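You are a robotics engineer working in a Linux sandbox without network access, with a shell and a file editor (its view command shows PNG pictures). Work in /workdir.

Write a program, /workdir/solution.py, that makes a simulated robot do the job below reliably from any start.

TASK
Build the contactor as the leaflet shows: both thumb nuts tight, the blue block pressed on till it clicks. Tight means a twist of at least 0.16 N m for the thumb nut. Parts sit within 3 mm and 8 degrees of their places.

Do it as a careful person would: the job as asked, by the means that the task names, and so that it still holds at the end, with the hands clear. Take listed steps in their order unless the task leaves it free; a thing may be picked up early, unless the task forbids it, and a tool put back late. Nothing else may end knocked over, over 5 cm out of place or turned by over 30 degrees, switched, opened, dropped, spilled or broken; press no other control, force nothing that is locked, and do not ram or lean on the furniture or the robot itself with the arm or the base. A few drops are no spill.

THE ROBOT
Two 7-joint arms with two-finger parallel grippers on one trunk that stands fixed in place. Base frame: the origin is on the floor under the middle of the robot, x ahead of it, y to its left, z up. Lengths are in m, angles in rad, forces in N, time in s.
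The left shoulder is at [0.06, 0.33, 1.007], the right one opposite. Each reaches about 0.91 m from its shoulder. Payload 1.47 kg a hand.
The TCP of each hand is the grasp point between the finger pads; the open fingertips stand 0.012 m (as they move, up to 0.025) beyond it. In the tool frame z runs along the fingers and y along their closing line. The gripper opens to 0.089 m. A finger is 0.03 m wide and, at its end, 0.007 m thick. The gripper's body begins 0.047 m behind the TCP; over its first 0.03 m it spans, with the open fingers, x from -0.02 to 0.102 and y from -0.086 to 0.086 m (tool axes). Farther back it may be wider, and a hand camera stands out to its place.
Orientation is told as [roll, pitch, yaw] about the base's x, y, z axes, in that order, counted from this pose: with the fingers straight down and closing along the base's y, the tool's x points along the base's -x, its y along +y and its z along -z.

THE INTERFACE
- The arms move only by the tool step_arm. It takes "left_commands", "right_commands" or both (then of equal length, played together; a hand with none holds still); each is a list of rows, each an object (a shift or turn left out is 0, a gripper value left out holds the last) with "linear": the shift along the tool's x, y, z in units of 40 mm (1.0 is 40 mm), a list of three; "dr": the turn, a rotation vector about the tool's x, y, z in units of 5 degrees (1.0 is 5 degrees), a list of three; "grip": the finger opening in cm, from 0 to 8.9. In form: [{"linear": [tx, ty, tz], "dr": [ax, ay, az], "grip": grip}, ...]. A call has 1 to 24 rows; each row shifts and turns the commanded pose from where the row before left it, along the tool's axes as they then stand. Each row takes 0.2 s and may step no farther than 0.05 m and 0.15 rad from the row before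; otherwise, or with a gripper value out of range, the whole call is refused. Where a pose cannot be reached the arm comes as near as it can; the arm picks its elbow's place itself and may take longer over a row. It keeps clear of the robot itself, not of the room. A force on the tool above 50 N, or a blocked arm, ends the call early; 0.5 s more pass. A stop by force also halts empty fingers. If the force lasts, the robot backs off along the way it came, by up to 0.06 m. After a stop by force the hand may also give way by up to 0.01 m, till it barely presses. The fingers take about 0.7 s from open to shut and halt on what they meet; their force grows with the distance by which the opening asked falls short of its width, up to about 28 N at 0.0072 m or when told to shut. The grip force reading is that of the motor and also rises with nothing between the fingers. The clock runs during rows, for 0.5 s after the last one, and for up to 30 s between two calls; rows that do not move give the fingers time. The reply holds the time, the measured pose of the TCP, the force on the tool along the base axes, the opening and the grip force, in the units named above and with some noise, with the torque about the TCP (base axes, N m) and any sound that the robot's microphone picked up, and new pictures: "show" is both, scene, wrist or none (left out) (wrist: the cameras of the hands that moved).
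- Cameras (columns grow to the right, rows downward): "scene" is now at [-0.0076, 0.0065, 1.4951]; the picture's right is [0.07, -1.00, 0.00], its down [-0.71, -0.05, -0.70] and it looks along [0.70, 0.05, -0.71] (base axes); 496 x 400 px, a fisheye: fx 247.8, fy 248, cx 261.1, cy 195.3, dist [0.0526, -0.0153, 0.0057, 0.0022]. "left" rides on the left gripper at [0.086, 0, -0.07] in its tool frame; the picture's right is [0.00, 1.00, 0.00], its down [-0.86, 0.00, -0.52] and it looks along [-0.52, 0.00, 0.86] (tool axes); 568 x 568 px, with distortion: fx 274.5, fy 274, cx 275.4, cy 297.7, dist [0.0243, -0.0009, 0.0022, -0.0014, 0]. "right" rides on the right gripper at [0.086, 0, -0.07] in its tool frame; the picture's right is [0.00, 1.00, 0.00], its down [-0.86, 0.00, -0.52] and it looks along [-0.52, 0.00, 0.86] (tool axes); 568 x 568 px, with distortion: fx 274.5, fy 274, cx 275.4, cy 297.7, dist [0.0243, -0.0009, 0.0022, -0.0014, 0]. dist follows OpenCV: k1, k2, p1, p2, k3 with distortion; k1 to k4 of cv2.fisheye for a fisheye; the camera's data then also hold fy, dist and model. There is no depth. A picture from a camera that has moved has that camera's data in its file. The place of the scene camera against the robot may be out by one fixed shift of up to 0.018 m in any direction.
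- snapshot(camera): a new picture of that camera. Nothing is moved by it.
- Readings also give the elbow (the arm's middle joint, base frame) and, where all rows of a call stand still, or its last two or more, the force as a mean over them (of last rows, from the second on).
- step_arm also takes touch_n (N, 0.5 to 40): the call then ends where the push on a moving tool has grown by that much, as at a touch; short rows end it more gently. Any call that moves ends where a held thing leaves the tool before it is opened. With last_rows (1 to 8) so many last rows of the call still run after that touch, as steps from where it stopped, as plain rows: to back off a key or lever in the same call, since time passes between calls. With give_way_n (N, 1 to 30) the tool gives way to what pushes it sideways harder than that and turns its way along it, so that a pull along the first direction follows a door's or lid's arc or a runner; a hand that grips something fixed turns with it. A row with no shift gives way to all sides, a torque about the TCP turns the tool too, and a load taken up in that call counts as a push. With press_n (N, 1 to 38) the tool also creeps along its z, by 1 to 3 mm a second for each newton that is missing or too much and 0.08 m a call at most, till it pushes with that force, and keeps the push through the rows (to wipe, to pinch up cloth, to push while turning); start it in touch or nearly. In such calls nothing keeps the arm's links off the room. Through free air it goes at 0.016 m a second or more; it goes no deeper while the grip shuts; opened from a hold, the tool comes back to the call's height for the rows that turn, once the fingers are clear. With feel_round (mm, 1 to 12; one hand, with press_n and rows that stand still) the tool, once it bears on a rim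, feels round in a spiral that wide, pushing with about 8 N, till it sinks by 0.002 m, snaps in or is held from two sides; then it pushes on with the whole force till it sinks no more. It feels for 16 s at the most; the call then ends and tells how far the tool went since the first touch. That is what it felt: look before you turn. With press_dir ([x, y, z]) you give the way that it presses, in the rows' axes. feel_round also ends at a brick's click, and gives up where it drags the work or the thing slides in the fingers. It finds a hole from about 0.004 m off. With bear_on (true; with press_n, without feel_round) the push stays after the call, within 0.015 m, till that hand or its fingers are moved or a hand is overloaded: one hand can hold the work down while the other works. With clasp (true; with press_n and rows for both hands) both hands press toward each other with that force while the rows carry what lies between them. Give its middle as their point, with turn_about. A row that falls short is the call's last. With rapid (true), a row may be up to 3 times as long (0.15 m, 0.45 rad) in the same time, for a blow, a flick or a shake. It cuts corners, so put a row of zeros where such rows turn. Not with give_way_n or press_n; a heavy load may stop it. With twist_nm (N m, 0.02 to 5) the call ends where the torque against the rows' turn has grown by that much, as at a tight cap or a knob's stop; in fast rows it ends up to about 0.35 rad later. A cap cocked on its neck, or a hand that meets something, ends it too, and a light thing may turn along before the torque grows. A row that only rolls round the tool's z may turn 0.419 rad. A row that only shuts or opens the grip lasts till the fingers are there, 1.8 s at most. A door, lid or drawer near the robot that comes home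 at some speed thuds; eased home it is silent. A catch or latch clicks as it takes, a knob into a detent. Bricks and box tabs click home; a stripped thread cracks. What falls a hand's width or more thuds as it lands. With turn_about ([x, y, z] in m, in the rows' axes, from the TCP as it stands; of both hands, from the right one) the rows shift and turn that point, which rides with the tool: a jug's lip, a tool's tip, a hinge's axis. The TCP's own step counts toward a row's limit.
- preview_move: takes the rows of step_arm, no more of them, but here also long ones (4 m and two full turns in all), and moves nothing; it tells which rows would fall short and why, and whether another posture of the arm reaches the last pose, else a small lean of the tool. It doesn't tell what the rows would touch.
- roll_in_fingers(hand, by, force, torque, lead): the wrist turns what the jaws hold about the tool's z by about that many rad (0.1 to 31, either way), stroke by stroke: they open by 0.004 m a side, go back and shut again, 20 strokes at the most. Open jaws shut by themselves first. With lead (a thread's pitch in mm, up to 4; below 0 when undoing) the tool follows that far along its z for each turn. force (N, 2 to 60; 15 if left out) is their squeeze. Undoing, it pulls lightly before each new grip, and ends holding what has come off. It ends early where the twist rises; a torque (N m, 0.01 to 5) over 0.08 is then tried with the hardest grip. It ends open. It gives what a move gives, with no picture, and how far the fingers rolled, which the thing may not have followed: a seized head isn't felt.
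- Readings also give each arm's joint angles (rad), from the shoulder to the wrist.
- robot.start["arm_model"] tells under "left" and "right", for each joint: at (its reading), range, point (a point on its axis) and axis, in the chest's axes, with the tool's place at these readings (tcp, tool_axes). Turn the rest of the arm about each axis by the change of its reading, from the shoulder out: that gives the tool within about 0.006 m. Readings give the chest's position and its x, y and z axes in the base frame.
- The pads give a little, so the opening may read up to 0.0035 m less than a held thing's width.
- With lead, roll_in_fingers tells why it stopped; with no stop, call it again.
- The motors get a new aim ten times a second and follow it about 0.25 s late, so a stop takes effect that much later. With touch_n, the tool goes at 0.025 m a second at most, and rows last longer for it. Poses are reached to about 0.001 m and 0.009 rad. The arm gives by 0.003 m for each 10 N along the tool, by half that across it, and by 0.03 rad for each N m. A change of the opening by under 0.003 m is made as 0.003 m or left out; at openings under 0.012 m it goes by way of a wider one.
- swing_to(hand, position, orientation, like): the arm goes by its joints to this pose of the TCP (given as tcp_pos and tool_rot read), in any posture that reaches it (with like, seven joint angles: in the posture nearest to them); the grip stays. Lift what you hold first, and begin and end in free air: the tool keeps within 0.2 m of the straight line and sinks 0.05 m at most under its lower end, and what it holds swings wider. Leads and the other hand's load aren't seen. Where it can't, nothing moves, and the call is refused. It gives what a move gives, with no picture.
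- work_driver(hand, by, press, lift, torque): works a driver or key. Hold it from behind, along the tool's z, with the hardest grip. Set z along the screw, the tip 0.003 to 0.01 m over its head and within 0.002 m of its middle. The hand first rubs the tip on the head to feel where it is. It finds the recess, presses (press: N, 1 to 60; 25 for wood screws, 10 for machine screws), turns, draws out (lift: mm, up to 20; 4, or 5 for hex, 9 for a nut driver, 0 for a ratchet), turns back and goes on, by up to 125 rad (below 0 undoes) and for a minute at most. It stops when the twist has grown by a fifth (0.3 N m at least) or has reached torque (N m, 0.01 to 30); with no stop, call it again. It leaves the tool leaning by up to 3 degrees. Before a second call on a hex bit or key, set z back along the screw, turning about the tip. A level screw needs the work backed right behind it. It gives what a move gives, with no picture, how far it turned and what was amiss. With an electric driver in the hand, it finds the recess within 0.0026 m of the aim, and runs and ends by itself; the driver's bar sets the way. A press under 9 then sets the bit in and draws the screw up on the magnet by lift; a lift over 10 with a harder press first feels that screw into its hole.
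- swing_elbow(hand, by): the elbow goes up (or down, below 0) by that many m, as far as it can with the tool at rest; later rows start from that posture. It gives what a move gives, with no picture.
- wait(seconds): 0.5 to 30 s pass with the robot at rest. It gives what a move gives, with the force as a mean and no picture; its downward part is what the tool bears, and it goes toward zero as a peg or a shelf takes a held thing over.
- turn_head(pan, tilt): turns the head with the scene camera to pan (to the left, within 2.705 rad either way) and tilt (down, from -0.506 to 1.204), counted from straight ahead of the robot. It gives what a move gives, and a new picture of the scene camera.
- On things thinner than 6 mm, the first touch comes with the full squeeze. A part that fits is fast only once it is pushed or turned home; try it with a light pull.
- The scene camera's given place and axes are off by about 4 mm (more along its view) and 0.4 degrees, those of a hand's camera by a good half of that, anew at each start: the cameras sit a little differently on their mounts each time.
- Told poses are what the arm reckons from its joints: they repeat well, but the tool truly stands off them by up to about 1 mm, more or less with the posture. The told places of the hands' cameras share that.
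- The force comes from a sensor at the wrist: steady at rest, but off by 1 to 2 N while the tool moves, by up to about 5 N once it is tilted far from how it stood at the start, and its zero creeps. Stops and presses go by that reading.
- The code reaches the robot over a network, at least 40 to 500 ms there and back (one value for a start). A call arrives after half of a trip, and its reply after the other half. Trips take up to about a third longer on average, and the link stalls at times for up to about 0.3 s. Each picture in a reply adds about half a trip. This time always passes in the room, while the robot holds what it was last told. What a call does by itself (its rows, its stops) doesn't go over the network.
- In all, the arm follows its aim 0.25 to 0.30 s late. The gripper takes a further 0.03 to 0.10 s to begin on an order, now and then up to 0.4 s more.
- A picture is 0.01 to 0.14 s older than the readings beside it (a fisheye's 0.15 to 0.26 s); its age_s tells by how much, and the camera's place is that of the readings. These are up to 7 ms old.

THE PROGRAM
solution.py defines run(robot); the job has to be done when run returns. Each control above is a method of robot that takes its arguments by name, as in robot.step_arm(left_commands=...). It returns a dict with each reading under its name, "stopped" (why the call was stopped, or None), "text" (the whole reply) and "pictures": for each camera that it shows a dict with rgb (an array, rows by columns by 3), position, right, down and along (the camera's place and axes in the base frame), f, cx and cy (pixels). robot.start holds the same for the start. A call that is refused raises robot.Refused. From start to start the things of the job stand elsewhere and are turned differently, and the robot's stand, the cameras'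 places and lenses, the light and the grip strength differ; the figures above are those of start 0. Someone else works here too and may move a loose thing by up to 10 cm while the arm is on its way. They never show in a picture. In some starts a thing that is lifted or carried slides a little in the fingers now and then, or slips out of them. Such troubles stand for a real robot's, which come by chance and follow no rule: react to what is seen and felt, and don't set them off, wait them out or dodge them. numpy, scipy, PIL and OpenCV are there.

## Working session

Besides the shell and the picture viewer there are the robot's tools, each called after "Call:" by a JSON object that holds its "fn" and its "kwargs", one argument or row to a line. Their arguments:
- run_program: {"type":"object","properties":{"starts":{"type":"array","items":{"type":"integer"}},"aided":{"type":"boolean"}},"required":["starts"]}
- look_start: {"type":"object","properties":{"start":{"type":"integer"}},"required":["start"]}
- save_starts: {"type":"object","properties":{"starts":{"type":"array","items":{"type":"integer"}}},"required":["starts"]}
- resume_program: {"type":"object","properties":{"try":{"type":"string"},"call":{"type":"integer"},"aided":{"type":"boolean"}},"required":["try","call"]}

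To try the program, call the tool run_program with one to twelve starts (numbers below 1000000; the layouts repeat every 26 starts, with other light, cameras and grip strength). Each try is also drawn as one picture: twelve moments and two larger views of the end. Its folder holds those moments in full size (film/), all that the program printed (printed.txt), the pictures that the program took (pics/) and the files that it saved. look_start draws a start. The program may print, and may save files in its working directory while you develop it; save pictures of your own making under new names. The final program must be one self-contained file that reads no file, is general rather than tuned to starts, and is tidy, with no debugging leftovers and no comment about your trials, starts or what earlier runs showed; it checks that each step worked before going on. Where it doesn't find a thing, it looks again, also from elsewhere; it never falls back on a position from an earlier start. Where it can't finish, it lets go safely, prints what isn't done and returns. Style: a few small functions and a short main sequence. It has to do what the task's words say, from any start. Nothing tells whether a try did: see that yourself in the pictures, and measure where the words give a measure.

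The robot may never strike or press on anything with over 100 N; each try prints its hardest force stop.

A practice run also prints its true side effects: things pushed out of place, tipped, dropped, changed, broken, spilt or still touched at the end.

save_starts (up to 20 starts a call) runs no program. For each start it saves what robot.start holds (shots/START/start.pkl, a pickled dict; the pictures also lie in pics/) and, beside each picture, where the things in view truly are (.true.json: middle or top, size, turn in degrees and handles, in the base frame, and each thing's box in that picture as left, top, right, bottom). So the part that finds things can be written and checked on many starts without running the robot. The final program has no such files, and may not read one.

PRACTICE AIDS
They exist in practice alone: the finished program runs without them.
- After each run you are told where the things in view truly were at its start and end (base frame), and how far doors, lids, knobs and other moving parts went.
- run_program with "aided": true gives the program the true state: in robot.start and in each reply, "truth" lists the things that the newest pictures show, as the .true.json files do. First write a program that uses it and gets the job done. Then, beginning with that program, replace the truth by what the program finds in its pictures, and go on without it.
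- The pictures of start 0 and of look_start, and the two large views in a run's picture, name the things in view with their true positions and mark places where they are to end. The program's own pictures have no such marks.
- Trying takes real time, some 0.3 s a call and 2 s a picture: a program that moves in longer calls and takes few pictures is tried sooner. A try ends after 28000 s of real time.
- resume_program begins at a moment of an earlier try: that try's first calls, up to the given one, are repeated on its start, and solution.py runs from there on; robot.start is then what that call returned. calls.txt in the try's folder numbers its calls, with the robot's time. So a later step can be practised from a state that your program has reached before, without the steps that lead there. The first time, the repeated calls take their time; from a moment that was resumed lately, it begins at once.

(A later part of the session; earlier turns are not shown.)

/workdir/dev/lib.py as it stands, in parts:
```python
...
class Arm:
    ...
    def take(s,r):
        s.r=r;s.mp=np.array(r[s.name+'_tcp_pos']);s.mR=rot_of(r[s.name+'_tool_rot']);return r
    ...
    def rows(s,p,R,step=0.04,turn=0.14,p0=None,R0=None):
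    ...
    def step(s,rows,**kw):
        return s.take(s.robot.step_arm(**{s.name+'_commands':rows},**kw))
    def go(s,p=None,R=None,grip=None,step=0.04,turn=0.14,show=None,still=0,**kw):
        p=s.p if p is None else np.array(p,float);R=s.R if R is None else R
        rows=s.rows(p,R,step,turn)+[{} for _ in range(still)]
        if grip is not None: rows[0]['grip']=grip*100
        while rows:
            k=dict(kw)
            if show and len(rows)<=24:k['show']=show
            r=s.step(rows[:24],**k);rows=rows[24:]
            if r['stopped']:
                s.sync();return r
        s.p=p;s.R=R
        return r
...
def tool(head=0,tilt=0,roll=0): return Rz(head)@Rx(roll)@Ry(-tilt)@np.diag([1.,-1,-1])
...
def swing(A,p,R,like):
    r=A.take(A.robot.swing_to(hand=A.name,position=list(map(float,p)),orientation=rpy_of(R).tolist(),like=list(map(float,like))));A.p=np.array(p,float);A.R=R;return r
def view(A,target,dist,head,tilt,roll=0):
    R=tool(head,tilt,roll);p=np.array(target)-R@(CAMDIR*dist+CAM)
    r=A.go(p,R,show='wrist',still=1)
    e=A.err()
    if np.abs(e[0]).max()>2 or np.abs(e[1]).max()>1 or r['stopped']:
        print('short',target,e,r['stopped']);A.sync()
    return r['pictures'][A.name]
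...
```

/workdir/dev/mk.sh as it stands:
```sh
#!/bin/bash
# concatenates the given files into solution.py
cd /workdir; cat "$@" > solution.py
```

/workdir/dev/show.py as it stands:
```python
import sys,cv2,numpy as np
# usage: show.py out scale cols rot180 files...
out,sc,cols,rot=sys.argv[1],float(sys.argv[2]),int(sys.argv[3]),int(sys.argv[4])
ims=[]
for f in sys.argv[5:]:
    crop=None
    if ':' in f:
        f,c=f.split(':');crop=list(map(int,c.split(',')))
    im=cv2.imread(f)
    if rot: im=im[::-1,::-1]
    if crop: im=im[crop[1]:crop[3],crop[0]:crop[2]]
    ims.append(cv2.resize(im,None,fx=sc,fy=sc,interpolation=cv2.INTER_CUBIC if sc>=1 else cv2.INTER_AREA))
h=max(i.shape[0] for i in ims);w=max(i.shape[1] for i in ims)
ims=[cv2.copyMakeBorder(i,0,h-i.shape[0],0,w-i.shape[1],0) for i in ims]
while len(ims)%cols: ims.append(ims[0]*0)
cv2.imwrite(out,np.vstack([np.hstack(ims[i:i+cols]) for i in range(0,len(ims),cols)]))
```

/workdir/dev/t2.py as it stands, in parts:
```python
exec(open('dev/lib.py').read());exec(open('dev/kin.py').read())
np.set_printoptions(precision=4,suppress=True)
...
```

View /workdir/pics/a.png

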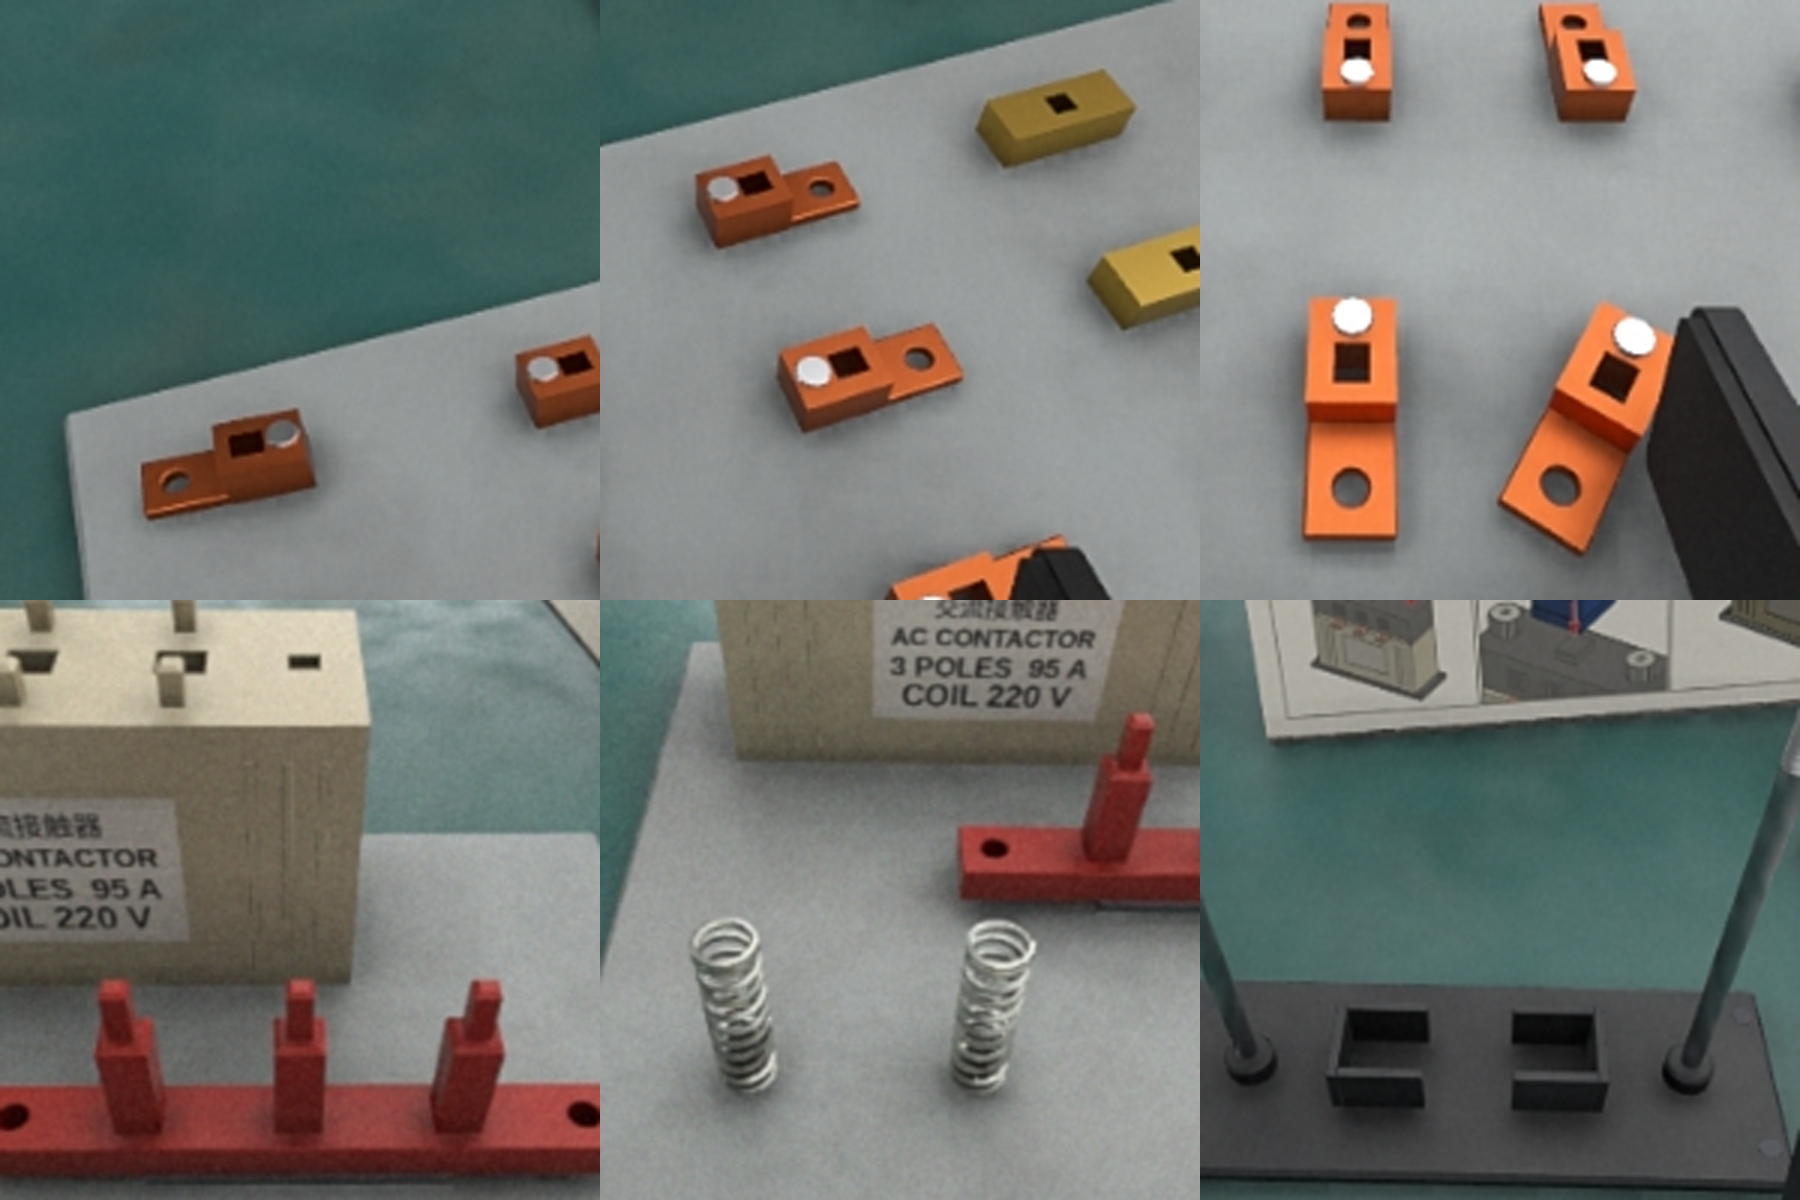

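View /workdir/pics/b.png

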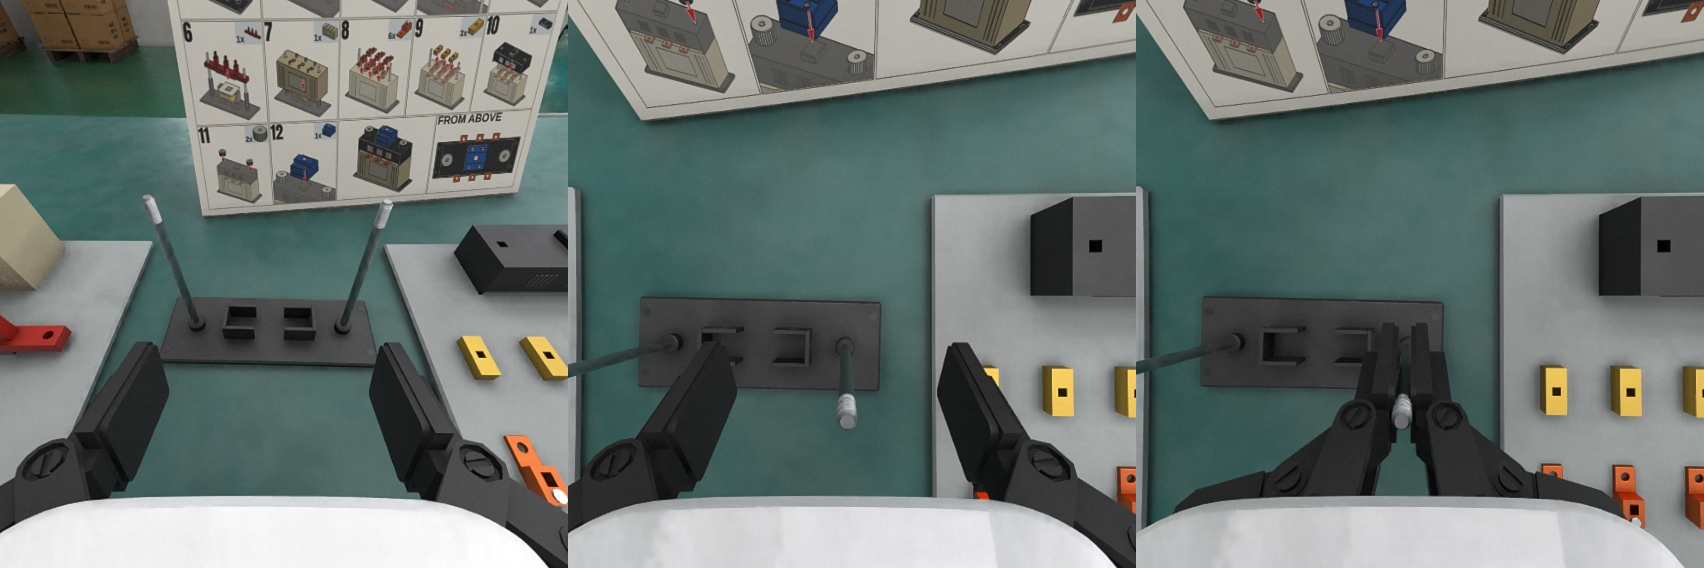

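```bash
cd /workdir; python3 - <<'E'
s=open('dev/lib.py').read()
s=s.replace("rows=s.rows(p,R,step,turn)+","rows=s.rows(p,R,step,turn,s.mp,s.mR)+")
open('dev/lib.py','w').write(s)
E
cat > dev/e3.py <<'E'

LOG=[]
def v(A,*a,tag=''):
    p=view(A,*a);LOG.append((tag,A.name,A.r))
def run(robot):
    L=Arm(robot,'left');R=Arm(robot,'right')
    swing(L,[0.55,0.38,1.0],tool(0,25),[0,0,0,2,0,1,0])
    swing(R,[0.55,-0.38,1.0],tool(0,25),[0,0,0,2,0,1,0])
    R.go([0.759,-0.062,0.92],tool(0,31),grip=0.04)
    R.go([0.759,-0.062,0.85]);R.step([{'grip':0}])
    R.go(R.p+[0,0,0.012]);R.go([0.60,-0.062,0.862],step=0.02)
    r=R.go([0.60,-0.062,0.847],step=0.001,touch_n=4);print(r['stopped'],R.mp)
    R.step([{'grip':4}]);R.go([0.6,-0.062,0.93],grip=0.089)
    for A,s in ((R,-1),(L,1)):
        for h,t,d in ((0,31,0.26),(0,0,0.28),(60,0,0.28),(110*-s,0,0.28),(-60,0,0.28),(0,50,0.28)):
            v(A,[0.6,0,0.75],d,h,t,tag='base')
        A.go([0.53,0,0.92],tool(0,31))
        v(A,[0.58,0,0.75],0.15,0,31,tag='base')
        v(A,[0.60,0,0.75],0.16,0,45,tag='base')
        A.go([0.53,0,0.95],tool(0,31))
        A.go([0.55,0.38*s,1.0],tool(0,25))
    for tg,d in (([0.62,0.196,0.76],0.17),([0.64,0.326,0.76],0.17),([0.735,0.231,0.77],0.19)):
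        for h,t in ((0,31),(0,0),(-80,0),(80,0),(0,52)):
            v(L,tg,d+(0.04 if t==0 else 0),h,t if tg[0]<.7 or t else 10,tag='lmat')
    L.go([0.7,0.3,0.95],tool(0,31))
    for h,t in ((0,31),(-40,35),(40,35),(0,60)):
        v(L,[0.829,0.292,0.82],0.16,h,t,tag='lmat')
    L.go([0.55,0.38,1.0],tool(0,25))
    for tg,d in (([0.62,-0.21,0.755],0.15),([0.70,-0.21,0.755],0.16),([0.69,-0.34,0.76],0.17)):
        for h,t in ((0,31),(0,5),(-80,0),(80,0),(0,52)):
            v(R,tg,d+(0.02 if t<10 else 0),h,t,tag='rmat')
    R.go([0.7,-0.3,0.9],tool(0,31))
    for h,t in ((0,31),(-40,35),(40,35),(0,60)):
        v(R,[0.825,-0.27,0.79],0.16,h,t,tag='rmat')
    R.go([0.7,-0.25,0.95],tool(0,31))
    R.go([0.62,-0.48,0.95],tool(0,0),grip=0.018)
    for t in (0,10,20,31,45):
        R.go([0.62,-0.48,0.775],tool(0,t),still=1)
        r=R.go([0.62,-0.48,0.755],step=0.001,touch_n=2);print(t,r['stopped'],R.mp,r['right_wrist_force'],r['right_finger_gap'],r['time_s'])
        r=R.take(robot.wait(seconds=0.5));print(R.mp,r['right_mean force'],r['right_moment'])
        R.go([0.62,-0.48,0.78])
    print(r['text'])
    R.go([0.55,-0.38,1.0],tool(0,25))
    R.go([0.5,-0.05,1.0],tool(0,0))
    v(L,[0.5,-0.05,1.01],0.25,-90,100,tag='grip')
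    R.go([0.5,-0.05,1.0],tool(-90,0))
    v(L,[0.5,-0.05,1.01],0.25,-90,100,tag='grip')
    pickle.dump((robot.start,LOG),open('log.pkl','wb'))
E
dev/mk.sh dev/lib.py dev/e3.py
```

```text
(no output)
```

Call:
{"fn": "run_program", "kwargs": {
  "starts": [3]
}}

```text
start 3: the program ran to its end; ended at 215 s after 100 calls; force stops 0; side effects: none; picture: runs/006_start3/film.png
truly, at the start (base frame, m): contactor base middle [0.761, 0.0, 0.804], turned -92.0 degrees; buffer pad middle [0.584, 0.196, 0.752], turned -90.0 degrees; magnet core middle [0.659, 0.196, 0.766], turned -90.0 degrees; contactor coil middle [0.599, 0.326, 0.76], turned -90.0 degrees; return spring middle [0.684, 0.351, 0.77], turned -90.0 degrees; return spring middle [0.684, 0.301, 0.77], turned -90.0 degrees; armature carrier middle [0.744, 0.231, 0.774], turned -90.0 degrees; contactor housing middle [0.829, 0.292, 0.788], turned -90.0 degrees; copper terminal middle [0.574, -0.16, 0.754], turned 90.0 degrees; copper terminal middle [0.658, -0.16, 0.754], turned -90.0 degrees; contact bridge middle [0.73, -0.16, 0.752], turned -90.0 degrees; copper terminal middle [0.574, -0.21, 0.754], turned 90.0 degrees; copper terminal middle [0.658, -0.21, 0.754], turned -90.0 degrees; contact bridge middle [0.73, -0.21, 0.752], turned -90.0 degrees; copper terminal middle [0.574, -0.26, 0.754], turned 90.0 degrees; copper terminal middle [0.658, -0.26, 0.754], turned -90.0 degrees
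truly, at the end (base frame, m): contactor base middle [0.602, 0.0, 0.804], turned -91.0 degrees; buffer pad middle [0.584, 0.196, 0.752], turned -90.0 degrees; magnet core middle [0.659, 0.196, 0.766], turned -90.0 degrees; contactor coil middle [0.599, 0.326, 0.76], turned -90.0 degrees; return spring middle [0.684, 0.301, 0.77], turned -90.0 degrees; armature carrier middle [0.744, 0.231, 0.774], turned -90.0 degrees; contactor housing middle [0.829, 0.292, 0.788], turned -90.0 degrees; copper terminal middle [0.574, -0.16, 0.754], turned 90.0 degrees; copper terminal middle [0.658, -0.16, 0.754], turned -90.0 degrees; contact bridge middle [0.73, -0.16, 0.752], turned -90.0 degrees; copper terminal middle [0.574, -0.21, 0.754], turned 90.0 degrees; copper terminal middle [0.658, -0.21, 0.754], turned -90.0 degrees; contact bridge middle [0.73, -0.21, 0.752], turned -90.0 degrees; copper terminal middle [0.574, -0.26, 0.754], turned 90.0 degrees; copper terminal middle [0.658, -0.26, 0.754], turned -90.0 degrees; arc cover middle [0.825, -0.27, 0.769], turned -90.0 degrees
.8,  14.9]), array([-0.2 ,  0.29, -0.32])) None
short [0.825, -0.27, 0.79] (array([-32.2, -34.1,  15.9]), array([ 1.43,  4.01, 37.94])) None
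short [0.825, -0.27, 0.79] (array([-25. ,  14.4,  11.7]), array([ -1.03,   2.77, -31.64])) None
0 stopped in row 22 (right hand): the force on the tool changed by as much as was asked; the commanded pose now lies on the row's line, as far along as the tool got [ 0.6183 -0.477   0.7656] [-0.3, -0.2, 0.1] 0.0184 174.6
[ 0.6185 -0.477   0.7656] [-0.3, -0.2, -0.03] [0.0, -0.03, 0.0]
10 stopped in row 10 (right hand): the force on the tool changed by as much as was asked; the commanded pose now lies on the row's line, as far along as the tool got [ 0.6214 -0.4804  0.7673] [-0.2, 0.2, 0.2] 0.0184 180.6
[ 0.6215 -0.4804  0.7674] [-0.14, -0.05, 0.02] [0.0, -0.01, 0.0]
20 stopped in row 8 (right hand): the force on the tool changed by as much as was asked; the commanded pose now lies on the row's line, as far along as the tool got [ 0.6201 -0.4803  0.7689] [0.0, 0.0, 0.3] 0.0184 187.7
[ 0.6201 -0.4803  0.7689] [-0.04, 0.08, 0.15] [-0.04, -0.04, -0.01]
31 stopped in row 8 (right hand): the force on the tool changed by as much as was asked; the commanded pose now lies on the row's line, as far along as the tool got [ 0.6204 -0.4802  0.7695] [-0.4, 0.4, 0.2] 0.0184 193.9
[ 0.6205 -0.4804  0.7695] [-0.23, 0.22, 0.01] [-0.01, -0.05, 0.0]
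45 stopped in row 9 (right hand): the force on the tool changed by as much as was asked; the commanded pose now lies on the row's line, as far along as the tool got [ 0.6212 -0.4798  0.7685] [-0.1, 0.2, 0.3] 0.0184 199.8
[ 0.6213 -0.4799  0.7685] [-0.24, 0.34, 0.11] [-0.05, -0.01, -0.04]
time_s: 200.9
left_tcp_pos: [0.5502, 0.38, 1.0006]
left_tool_rot: [0.002, 0.438, -3.138]
left_wrist_force: [-0.8, 0.3, 0.0]
left_mean force: [-0.8, 0.46, 0.09]
left_moment: [-0.05, -0.08, -0.01]
left_finger_gap: 0.0888
left_grasp_force: 0.0
left_joint angles: [0.867, 0.939, -1.772, 1.817, -1.85, -1.358, 2.087]
left_elbow: [0.248, 0.1881, 1.188]
right_tcp_pos: [0.6213, -0.4799, 0.7685]
right_tool_rot: [0.002, 0.782, 3.14]
right_wrist_force: [-0.2, 0.4, 0.0]
right_mean force: [-0.24, 0.34, 0.11]
right_moment: [-0.05, -0.01, -0.04]
right_finger_gap: 0.0184
right_grasp_force: 0.2
right_joint angles: [-1.33, 1.557, 1.471, 2.119, 0.88, -0.981, -2.115]
right_elbow: [0.181, -0.6018, 1.0062]
chest position: [0.0001, 0.0, 1.0071]
chest axes: [[1.0, 0.0, 0.0], [0.0, 1.0, 0.0], [0.0, 0.0, 1.0]]
head pan, tilt: [-0.375, 0.709]
```

```bash
ls /workdir/runs/006*
```

```text
calls.txt
film
film.png
log.pkl
pics
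printed.txt
solution.py
```

```bash
cd /workdir; head -20 runs/006_start3/printed.txt | cut -c1-200 | grep -v stopped; python3 - <<'E'
import pickle
st,L=pickle.load(open('runs/006_start3/log.pkl','rb'))
for i,(t,n,r) in enumerate(L): print(i,t,n,r[n+'_tcp_pos'],r[n+'_joint angles'])
E
P=runs/006_start3/pics; F=($(ls $P/*left.png)); python3 dev/show.py pics/a.png 1.3 2 0 ${F[@]: -2}
```

```text
short [0.64, 0.326, 0.76] (array([-12.4,  -0.1,  -9.1]), array([ 0.1 , -6.13, -0.2 ])) None
short [0.64, 0.326, 0.76] (array([ 2.1, 15.1, -6.7]), array([-3.07, -4.21, 56.04])) None
short [0.64, 0.326, 0.76] (array([ -1.3, -18.6,  -4.9]), array([  2.98,  -3.04, -67.79])) None
short [0.735, 0.231, 0.77] (array([-30.2,   0.4, -28.6]), array([ -0.01, -13.2 ,  -0.09])) None
short [0.735, 0.231, 0.77] (array([-22.3,   8.5, -26.3]), array([-8.6 , -9.99, 73.24])) None
short [0.735, 0.231, 0.77] (array([-22.8, -10.5, -26.8]), array([  8.57, -10.29, -85.08])) None
short [0.829, 0.292, 0.82] (array([-36.5,   4.1,  28.8]), array([0.1 , 0.  , 0.04])) None
short [0.829, 0.292, 0.82] (array([-40. , -19.7,  27.5]), array([ 1.41,  3.51, 36.17])) None
short [0.829, 0.292, 0.82] (array([-38. ,  29.9,  24.7]), array([ -1.35,   2.98, -39.94])) None
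short [0.69, -0.34, 0.76] (array([-12.2,  -1.2,  -7.2]), array([-0.03, -7.38, -0.43])) None
short [0.69, -0.34, 0.76] (array([-12.4,  11.3,  -7.5]), array([-8.36, -9.74, 75.69])) None
short [0.69, -0.34, 0.76] (array([-13.3, -12.6,  -6.5]), array([  8.04,  -9.99, -79.81])) None
short [0.825, -0.27, 0.79] (array([-26.6,  -8.8,  14.9]), array([-0.2 ,  0.29, -0.32])) None
short [0.825, -0.27, 0.79] (array([-32.2, -34.1,  15.9]), array([ 1.43,  4.01, 37.94])) None
short [0.825, -0.27, 0.79] (array([-25. ,  14.4,  11.7]), array([ -1.03,   2.77, -31.64])) None
[ 0.6185 -0.477   0.7656] [-0.3, -0.2, -0.03] [0.0, -0.03, 0.0]
[ 0.6215 -0.4804  0.7674] [-0.14, -0.05, 0.02] [0.0, -0.01, 0.0]
0 base right [0.5631, 0.0003, 0.9066] [0.387, 0.288, 0.265, 2.016, -0.82, 0.532, 1.279]
1 base right [0.658, -0.0004, 0.9196] [0.321, 0.892, 0.38, 0.897, -0.297, 1.4, 0.618]
2 base right [0.6299, 0.0512, 0.9189] [0.356, 0.932, 0.52, 0.864, -0.417, 1.429, -0.297]
3 base right [0.58, 0.0552, 0.9198] [0.18, 0.787, 0.74, 1.222, -0.508, 1.314, -1.031]
4 base right [0.6288, -0.0513, 0.9203] [0.311, 0.614, 0.206, 1.333, -0.129, 1.208, 1.578]
5 base right [0.5077, 0.0005, 0.9041] [0.661, 0.152, 0.096, 2.244, -1.531, 0.567, 2.054]
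6 base right [0.543, 0.0012, 0.7954] [0.609, 0.471, 0.01, 2.054, -1.107, 0.347, 1.628]
7 base right [0.5509, -0.0002, 0.7958] [0.813, 0.492, -0.175, 2.053, -1.703, 0.386, 2.269]
8 base left [0.5618, 0.0, 0.905] [0.024, 0.353, 0.67, 1.995, -0.99, 0.63, 1.372]
9 base left [0.6581, -0.0004, 0.9194] [0.185, 0.963, 0.717, 0.883, -0.576, 1.456, 0.721]
10 base left [0.6304, 0.0508, 0.9199] [0.045, 0.695, 0.614, 1.312, -0.405, 1.257, 1.721]
11 base left [0.5792, -0.0553, 0.9196] [0.033, 0.937, 1.08, 1.201, -0.794, 1.428, -0.911]
12 base left [0.6296, -0.0504, 0.92] [0.227, 1.011, 0.859, 0.866, -0.702, 1.492, -0.199]
13 base left [0.5076, 0.0004, 0.9044] [0.094, 0.188, 0.689, 2.246, -1.588, 0.651, 2.049]
14 base left [0.5429, -0.0012, 0.7957] [0.115, 0.55, 0.571, 2.028, -1.393, 0.565, 1.752]
15 base left [0.5506, 0.0005, 0.7953] [0.229, 0.536, 0.482, 2.066, -1.801, 0.639, 2.168]
16 lmat left [0.582, 0.1972, 0.8249] [0.134, 0.286, 0.024, 2.286, -1.176, 0.096, 1.302]
17 lmat left [0.6425, 0.1961, 0.8701] [-0.143, 0.565, 0.459, 1.613, -0.278, 1.028, 0.398]
18 lmat left [0.6236, 0.174, 0.8697] [-0.314, 0.604, 0.728, 1.66, -0.45, 1.058, -0.838]
19 lmat left [0.6235, 0.2177, 0.8701] [0.003, 0.452, 0.223, 1.738, -0.112, 0.962, 1.66]
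20 lmat left [0.5621, 0.1961, 0.8081] [0.293, 0.276, 0.002, 2.346, -2.56, 0.431, 2.789]
21 lmat left [0.6028, 0.3269, 0.8252] [0.23, 0.456, -0.384, 1.918, -2.449, -0.316, 2.461]
22 lmat left [0.6501, 0.3259, 0.8607] [0.155, 1.204, -0.714, 0.552, -2.463, -1.401, 2.941]
23 lmat left [0.646, 0.3189, 0.8631] [0.12, 1.253, -0.705, 0.429, -2.454, -1.47, 2.569]
24 lmat left [0.6426, 0.3296, 0.8649] [0.199, 1.361, -1.412, 0.49, -1.803, -1.614, 3.067]
25 lmat left [0.5818, 0.3263, 0.8079] [1.03, 1.122, -1.232, 2.505, -0.546, -1.107, 1.204]
26 lmat left [0.6974, 0.2306, 0.8561] [0.768, 1.077, -1.218, 1.377, -1.831, -0.888, 2.541]
27 lmat left [0.7151, 0.2314, 0.8721] [0.436, 1.278, -1.272, 0.649, -1.908, -1.234, 2.95]
28 lmat left [0.7145, 0.2294, 0.8744] [0.351, 1.337, -1.405, 0.482, -1.742, -1.321, 2.896]
29 lmat left [0.714, 0.2306, 0.8739] [0.367, 1.333, -1.405, 0.51, -1.749, -1.319, 2.901]
30 lmat left [0.6687, 0.2303, 0.8371] [1.173, 1.325, -1.44, 2.117, -0.806, -0.911, 1.803]
31 lmat left [0.7551, 0.2961, 0.9045] [0.223, 1.314, -1.45, 0.426, -1.677, -1.225, 2.927]
32 lmat left [0.7575, 0.2988, 0.9005] [0.246, 1.312, -1.445, 0.518, -1.621, -1.218, 2.782]
33 lmat left [0.7595, 0.2954, 0.8977] [0.182, 1.339, -1.484, 0.34, -1.634, -1.215, 2.969]
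34 lmat left [0.7686, 0.2919, 0.8504] [0.84, 1.424, -1.407, 1.77, -0.635, -0.906, 1.747]
35 rmat right [0.5818, -0.2099, 0.8001] [0.712, 0.384, -0.522, 2.398, -0.401, -0.122, 0.684]
36 rmat right [0.6151, -0.2098, 0.8307] [0.155, 0.433, 0.068, 1.902, -0.072, 0.724, 0.267]
37 rmat right [0.6205, -0.2124, 0.8305] [0.356, 0.501, -0.171, 1.778, 0.11, 0.871, 1.532]
38 rmat right [0.62, -0.2085, 0.8313] [-0.063, 0.517, 0.319, 1.777, -0.206, 0.878, -1.047]
39 rmat right [0.5686, -0.2097, 0.7839] [0.197, 0.628, 0.244, 2.501, 0.496, -0.941, -0.171]
40 rmat right [0.663, -0.2099, 0.8115] [0.859, 0.614, -0.578, 2.035, 0.951, 0.115, -0.471]
41 rmat right [0.7001, -0.2105, 0.8385] [0.723, 0.836, -0.75, 1.438, 0.611, 1.018, -0.138]
42 rmat right [0.7008, -0.2165, 0.8391] [0.745, 0.979, -0.929, 1.292, 0.782, 1.239, 1.189]
43 rmat right [0.7008, -0.2027, 0.8394] [0.515, 0.82, -0.48, 1.297, 0.382, 1.117, -1.393]
44 rmat right [0.6451, -0.2103, 0.7929] [1.107, 0.775, -0.845, 1.988, 2.946, 0.232, -2.272]
45 rmat right [0.6526, -0.3395, 0.8254] [-0.476, 0.691, 0.752, 1.731, 2.061, -0.518, -2.241]
46 rmat right [0.6818, -0.3412, 0.8462] [-0.175, 1.302, 1.0, 0.471, 2.147, -1.361, -2.913]
47 rmat right [0.6797, -0.3407, 0.8452] [-0.159, 1.314, 1.011, 0.443, 2.128, -1.379, -2.854]
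48 rmat right [0.6788, -0.3406, 0.8462] [-0.227, 1.332, 1.237, 0.548, 1.915, -1.412, -2.847]
49 rmat right [0.6321, -0.3395, 0.8082] [-0.953, 1.129, 1.21, 2.318, 0.6, -1.007, -1.271]
50 rmat right [0.761, -0.2788, 0.8606] [-0.086, 1.337, 1.244, 0.487, 1.754, -1.134, -2.721]
51 rmat right [0.7613, -0.2776, 0.8589] [-0.08, 1.342, 1.253, 0.496, 1.719, -1.14, -2.67]
52 rmat right [0.7685, -0.2821, 0.8547] [-0.171, 1.389, 1.466, 0.546, 1.621, -1.126, -2.885]
53 rmat right [0.7646, -0.2702, 0.8205] [-0.599, 1.431, 1.292, 1.728, 0.539, -1.018, -1.532]
54 grip left [0.5006, 0.0985, 1.0275] [-0.11, 0.777, 0.131, 1.857, -1.543, -1.649, 0.518]
55 grip left [0.5001, 0.0997, 1.0272] [-0.136, 0.785, 0.159, 1.85, -1.564, -1.641, 0.515]
```

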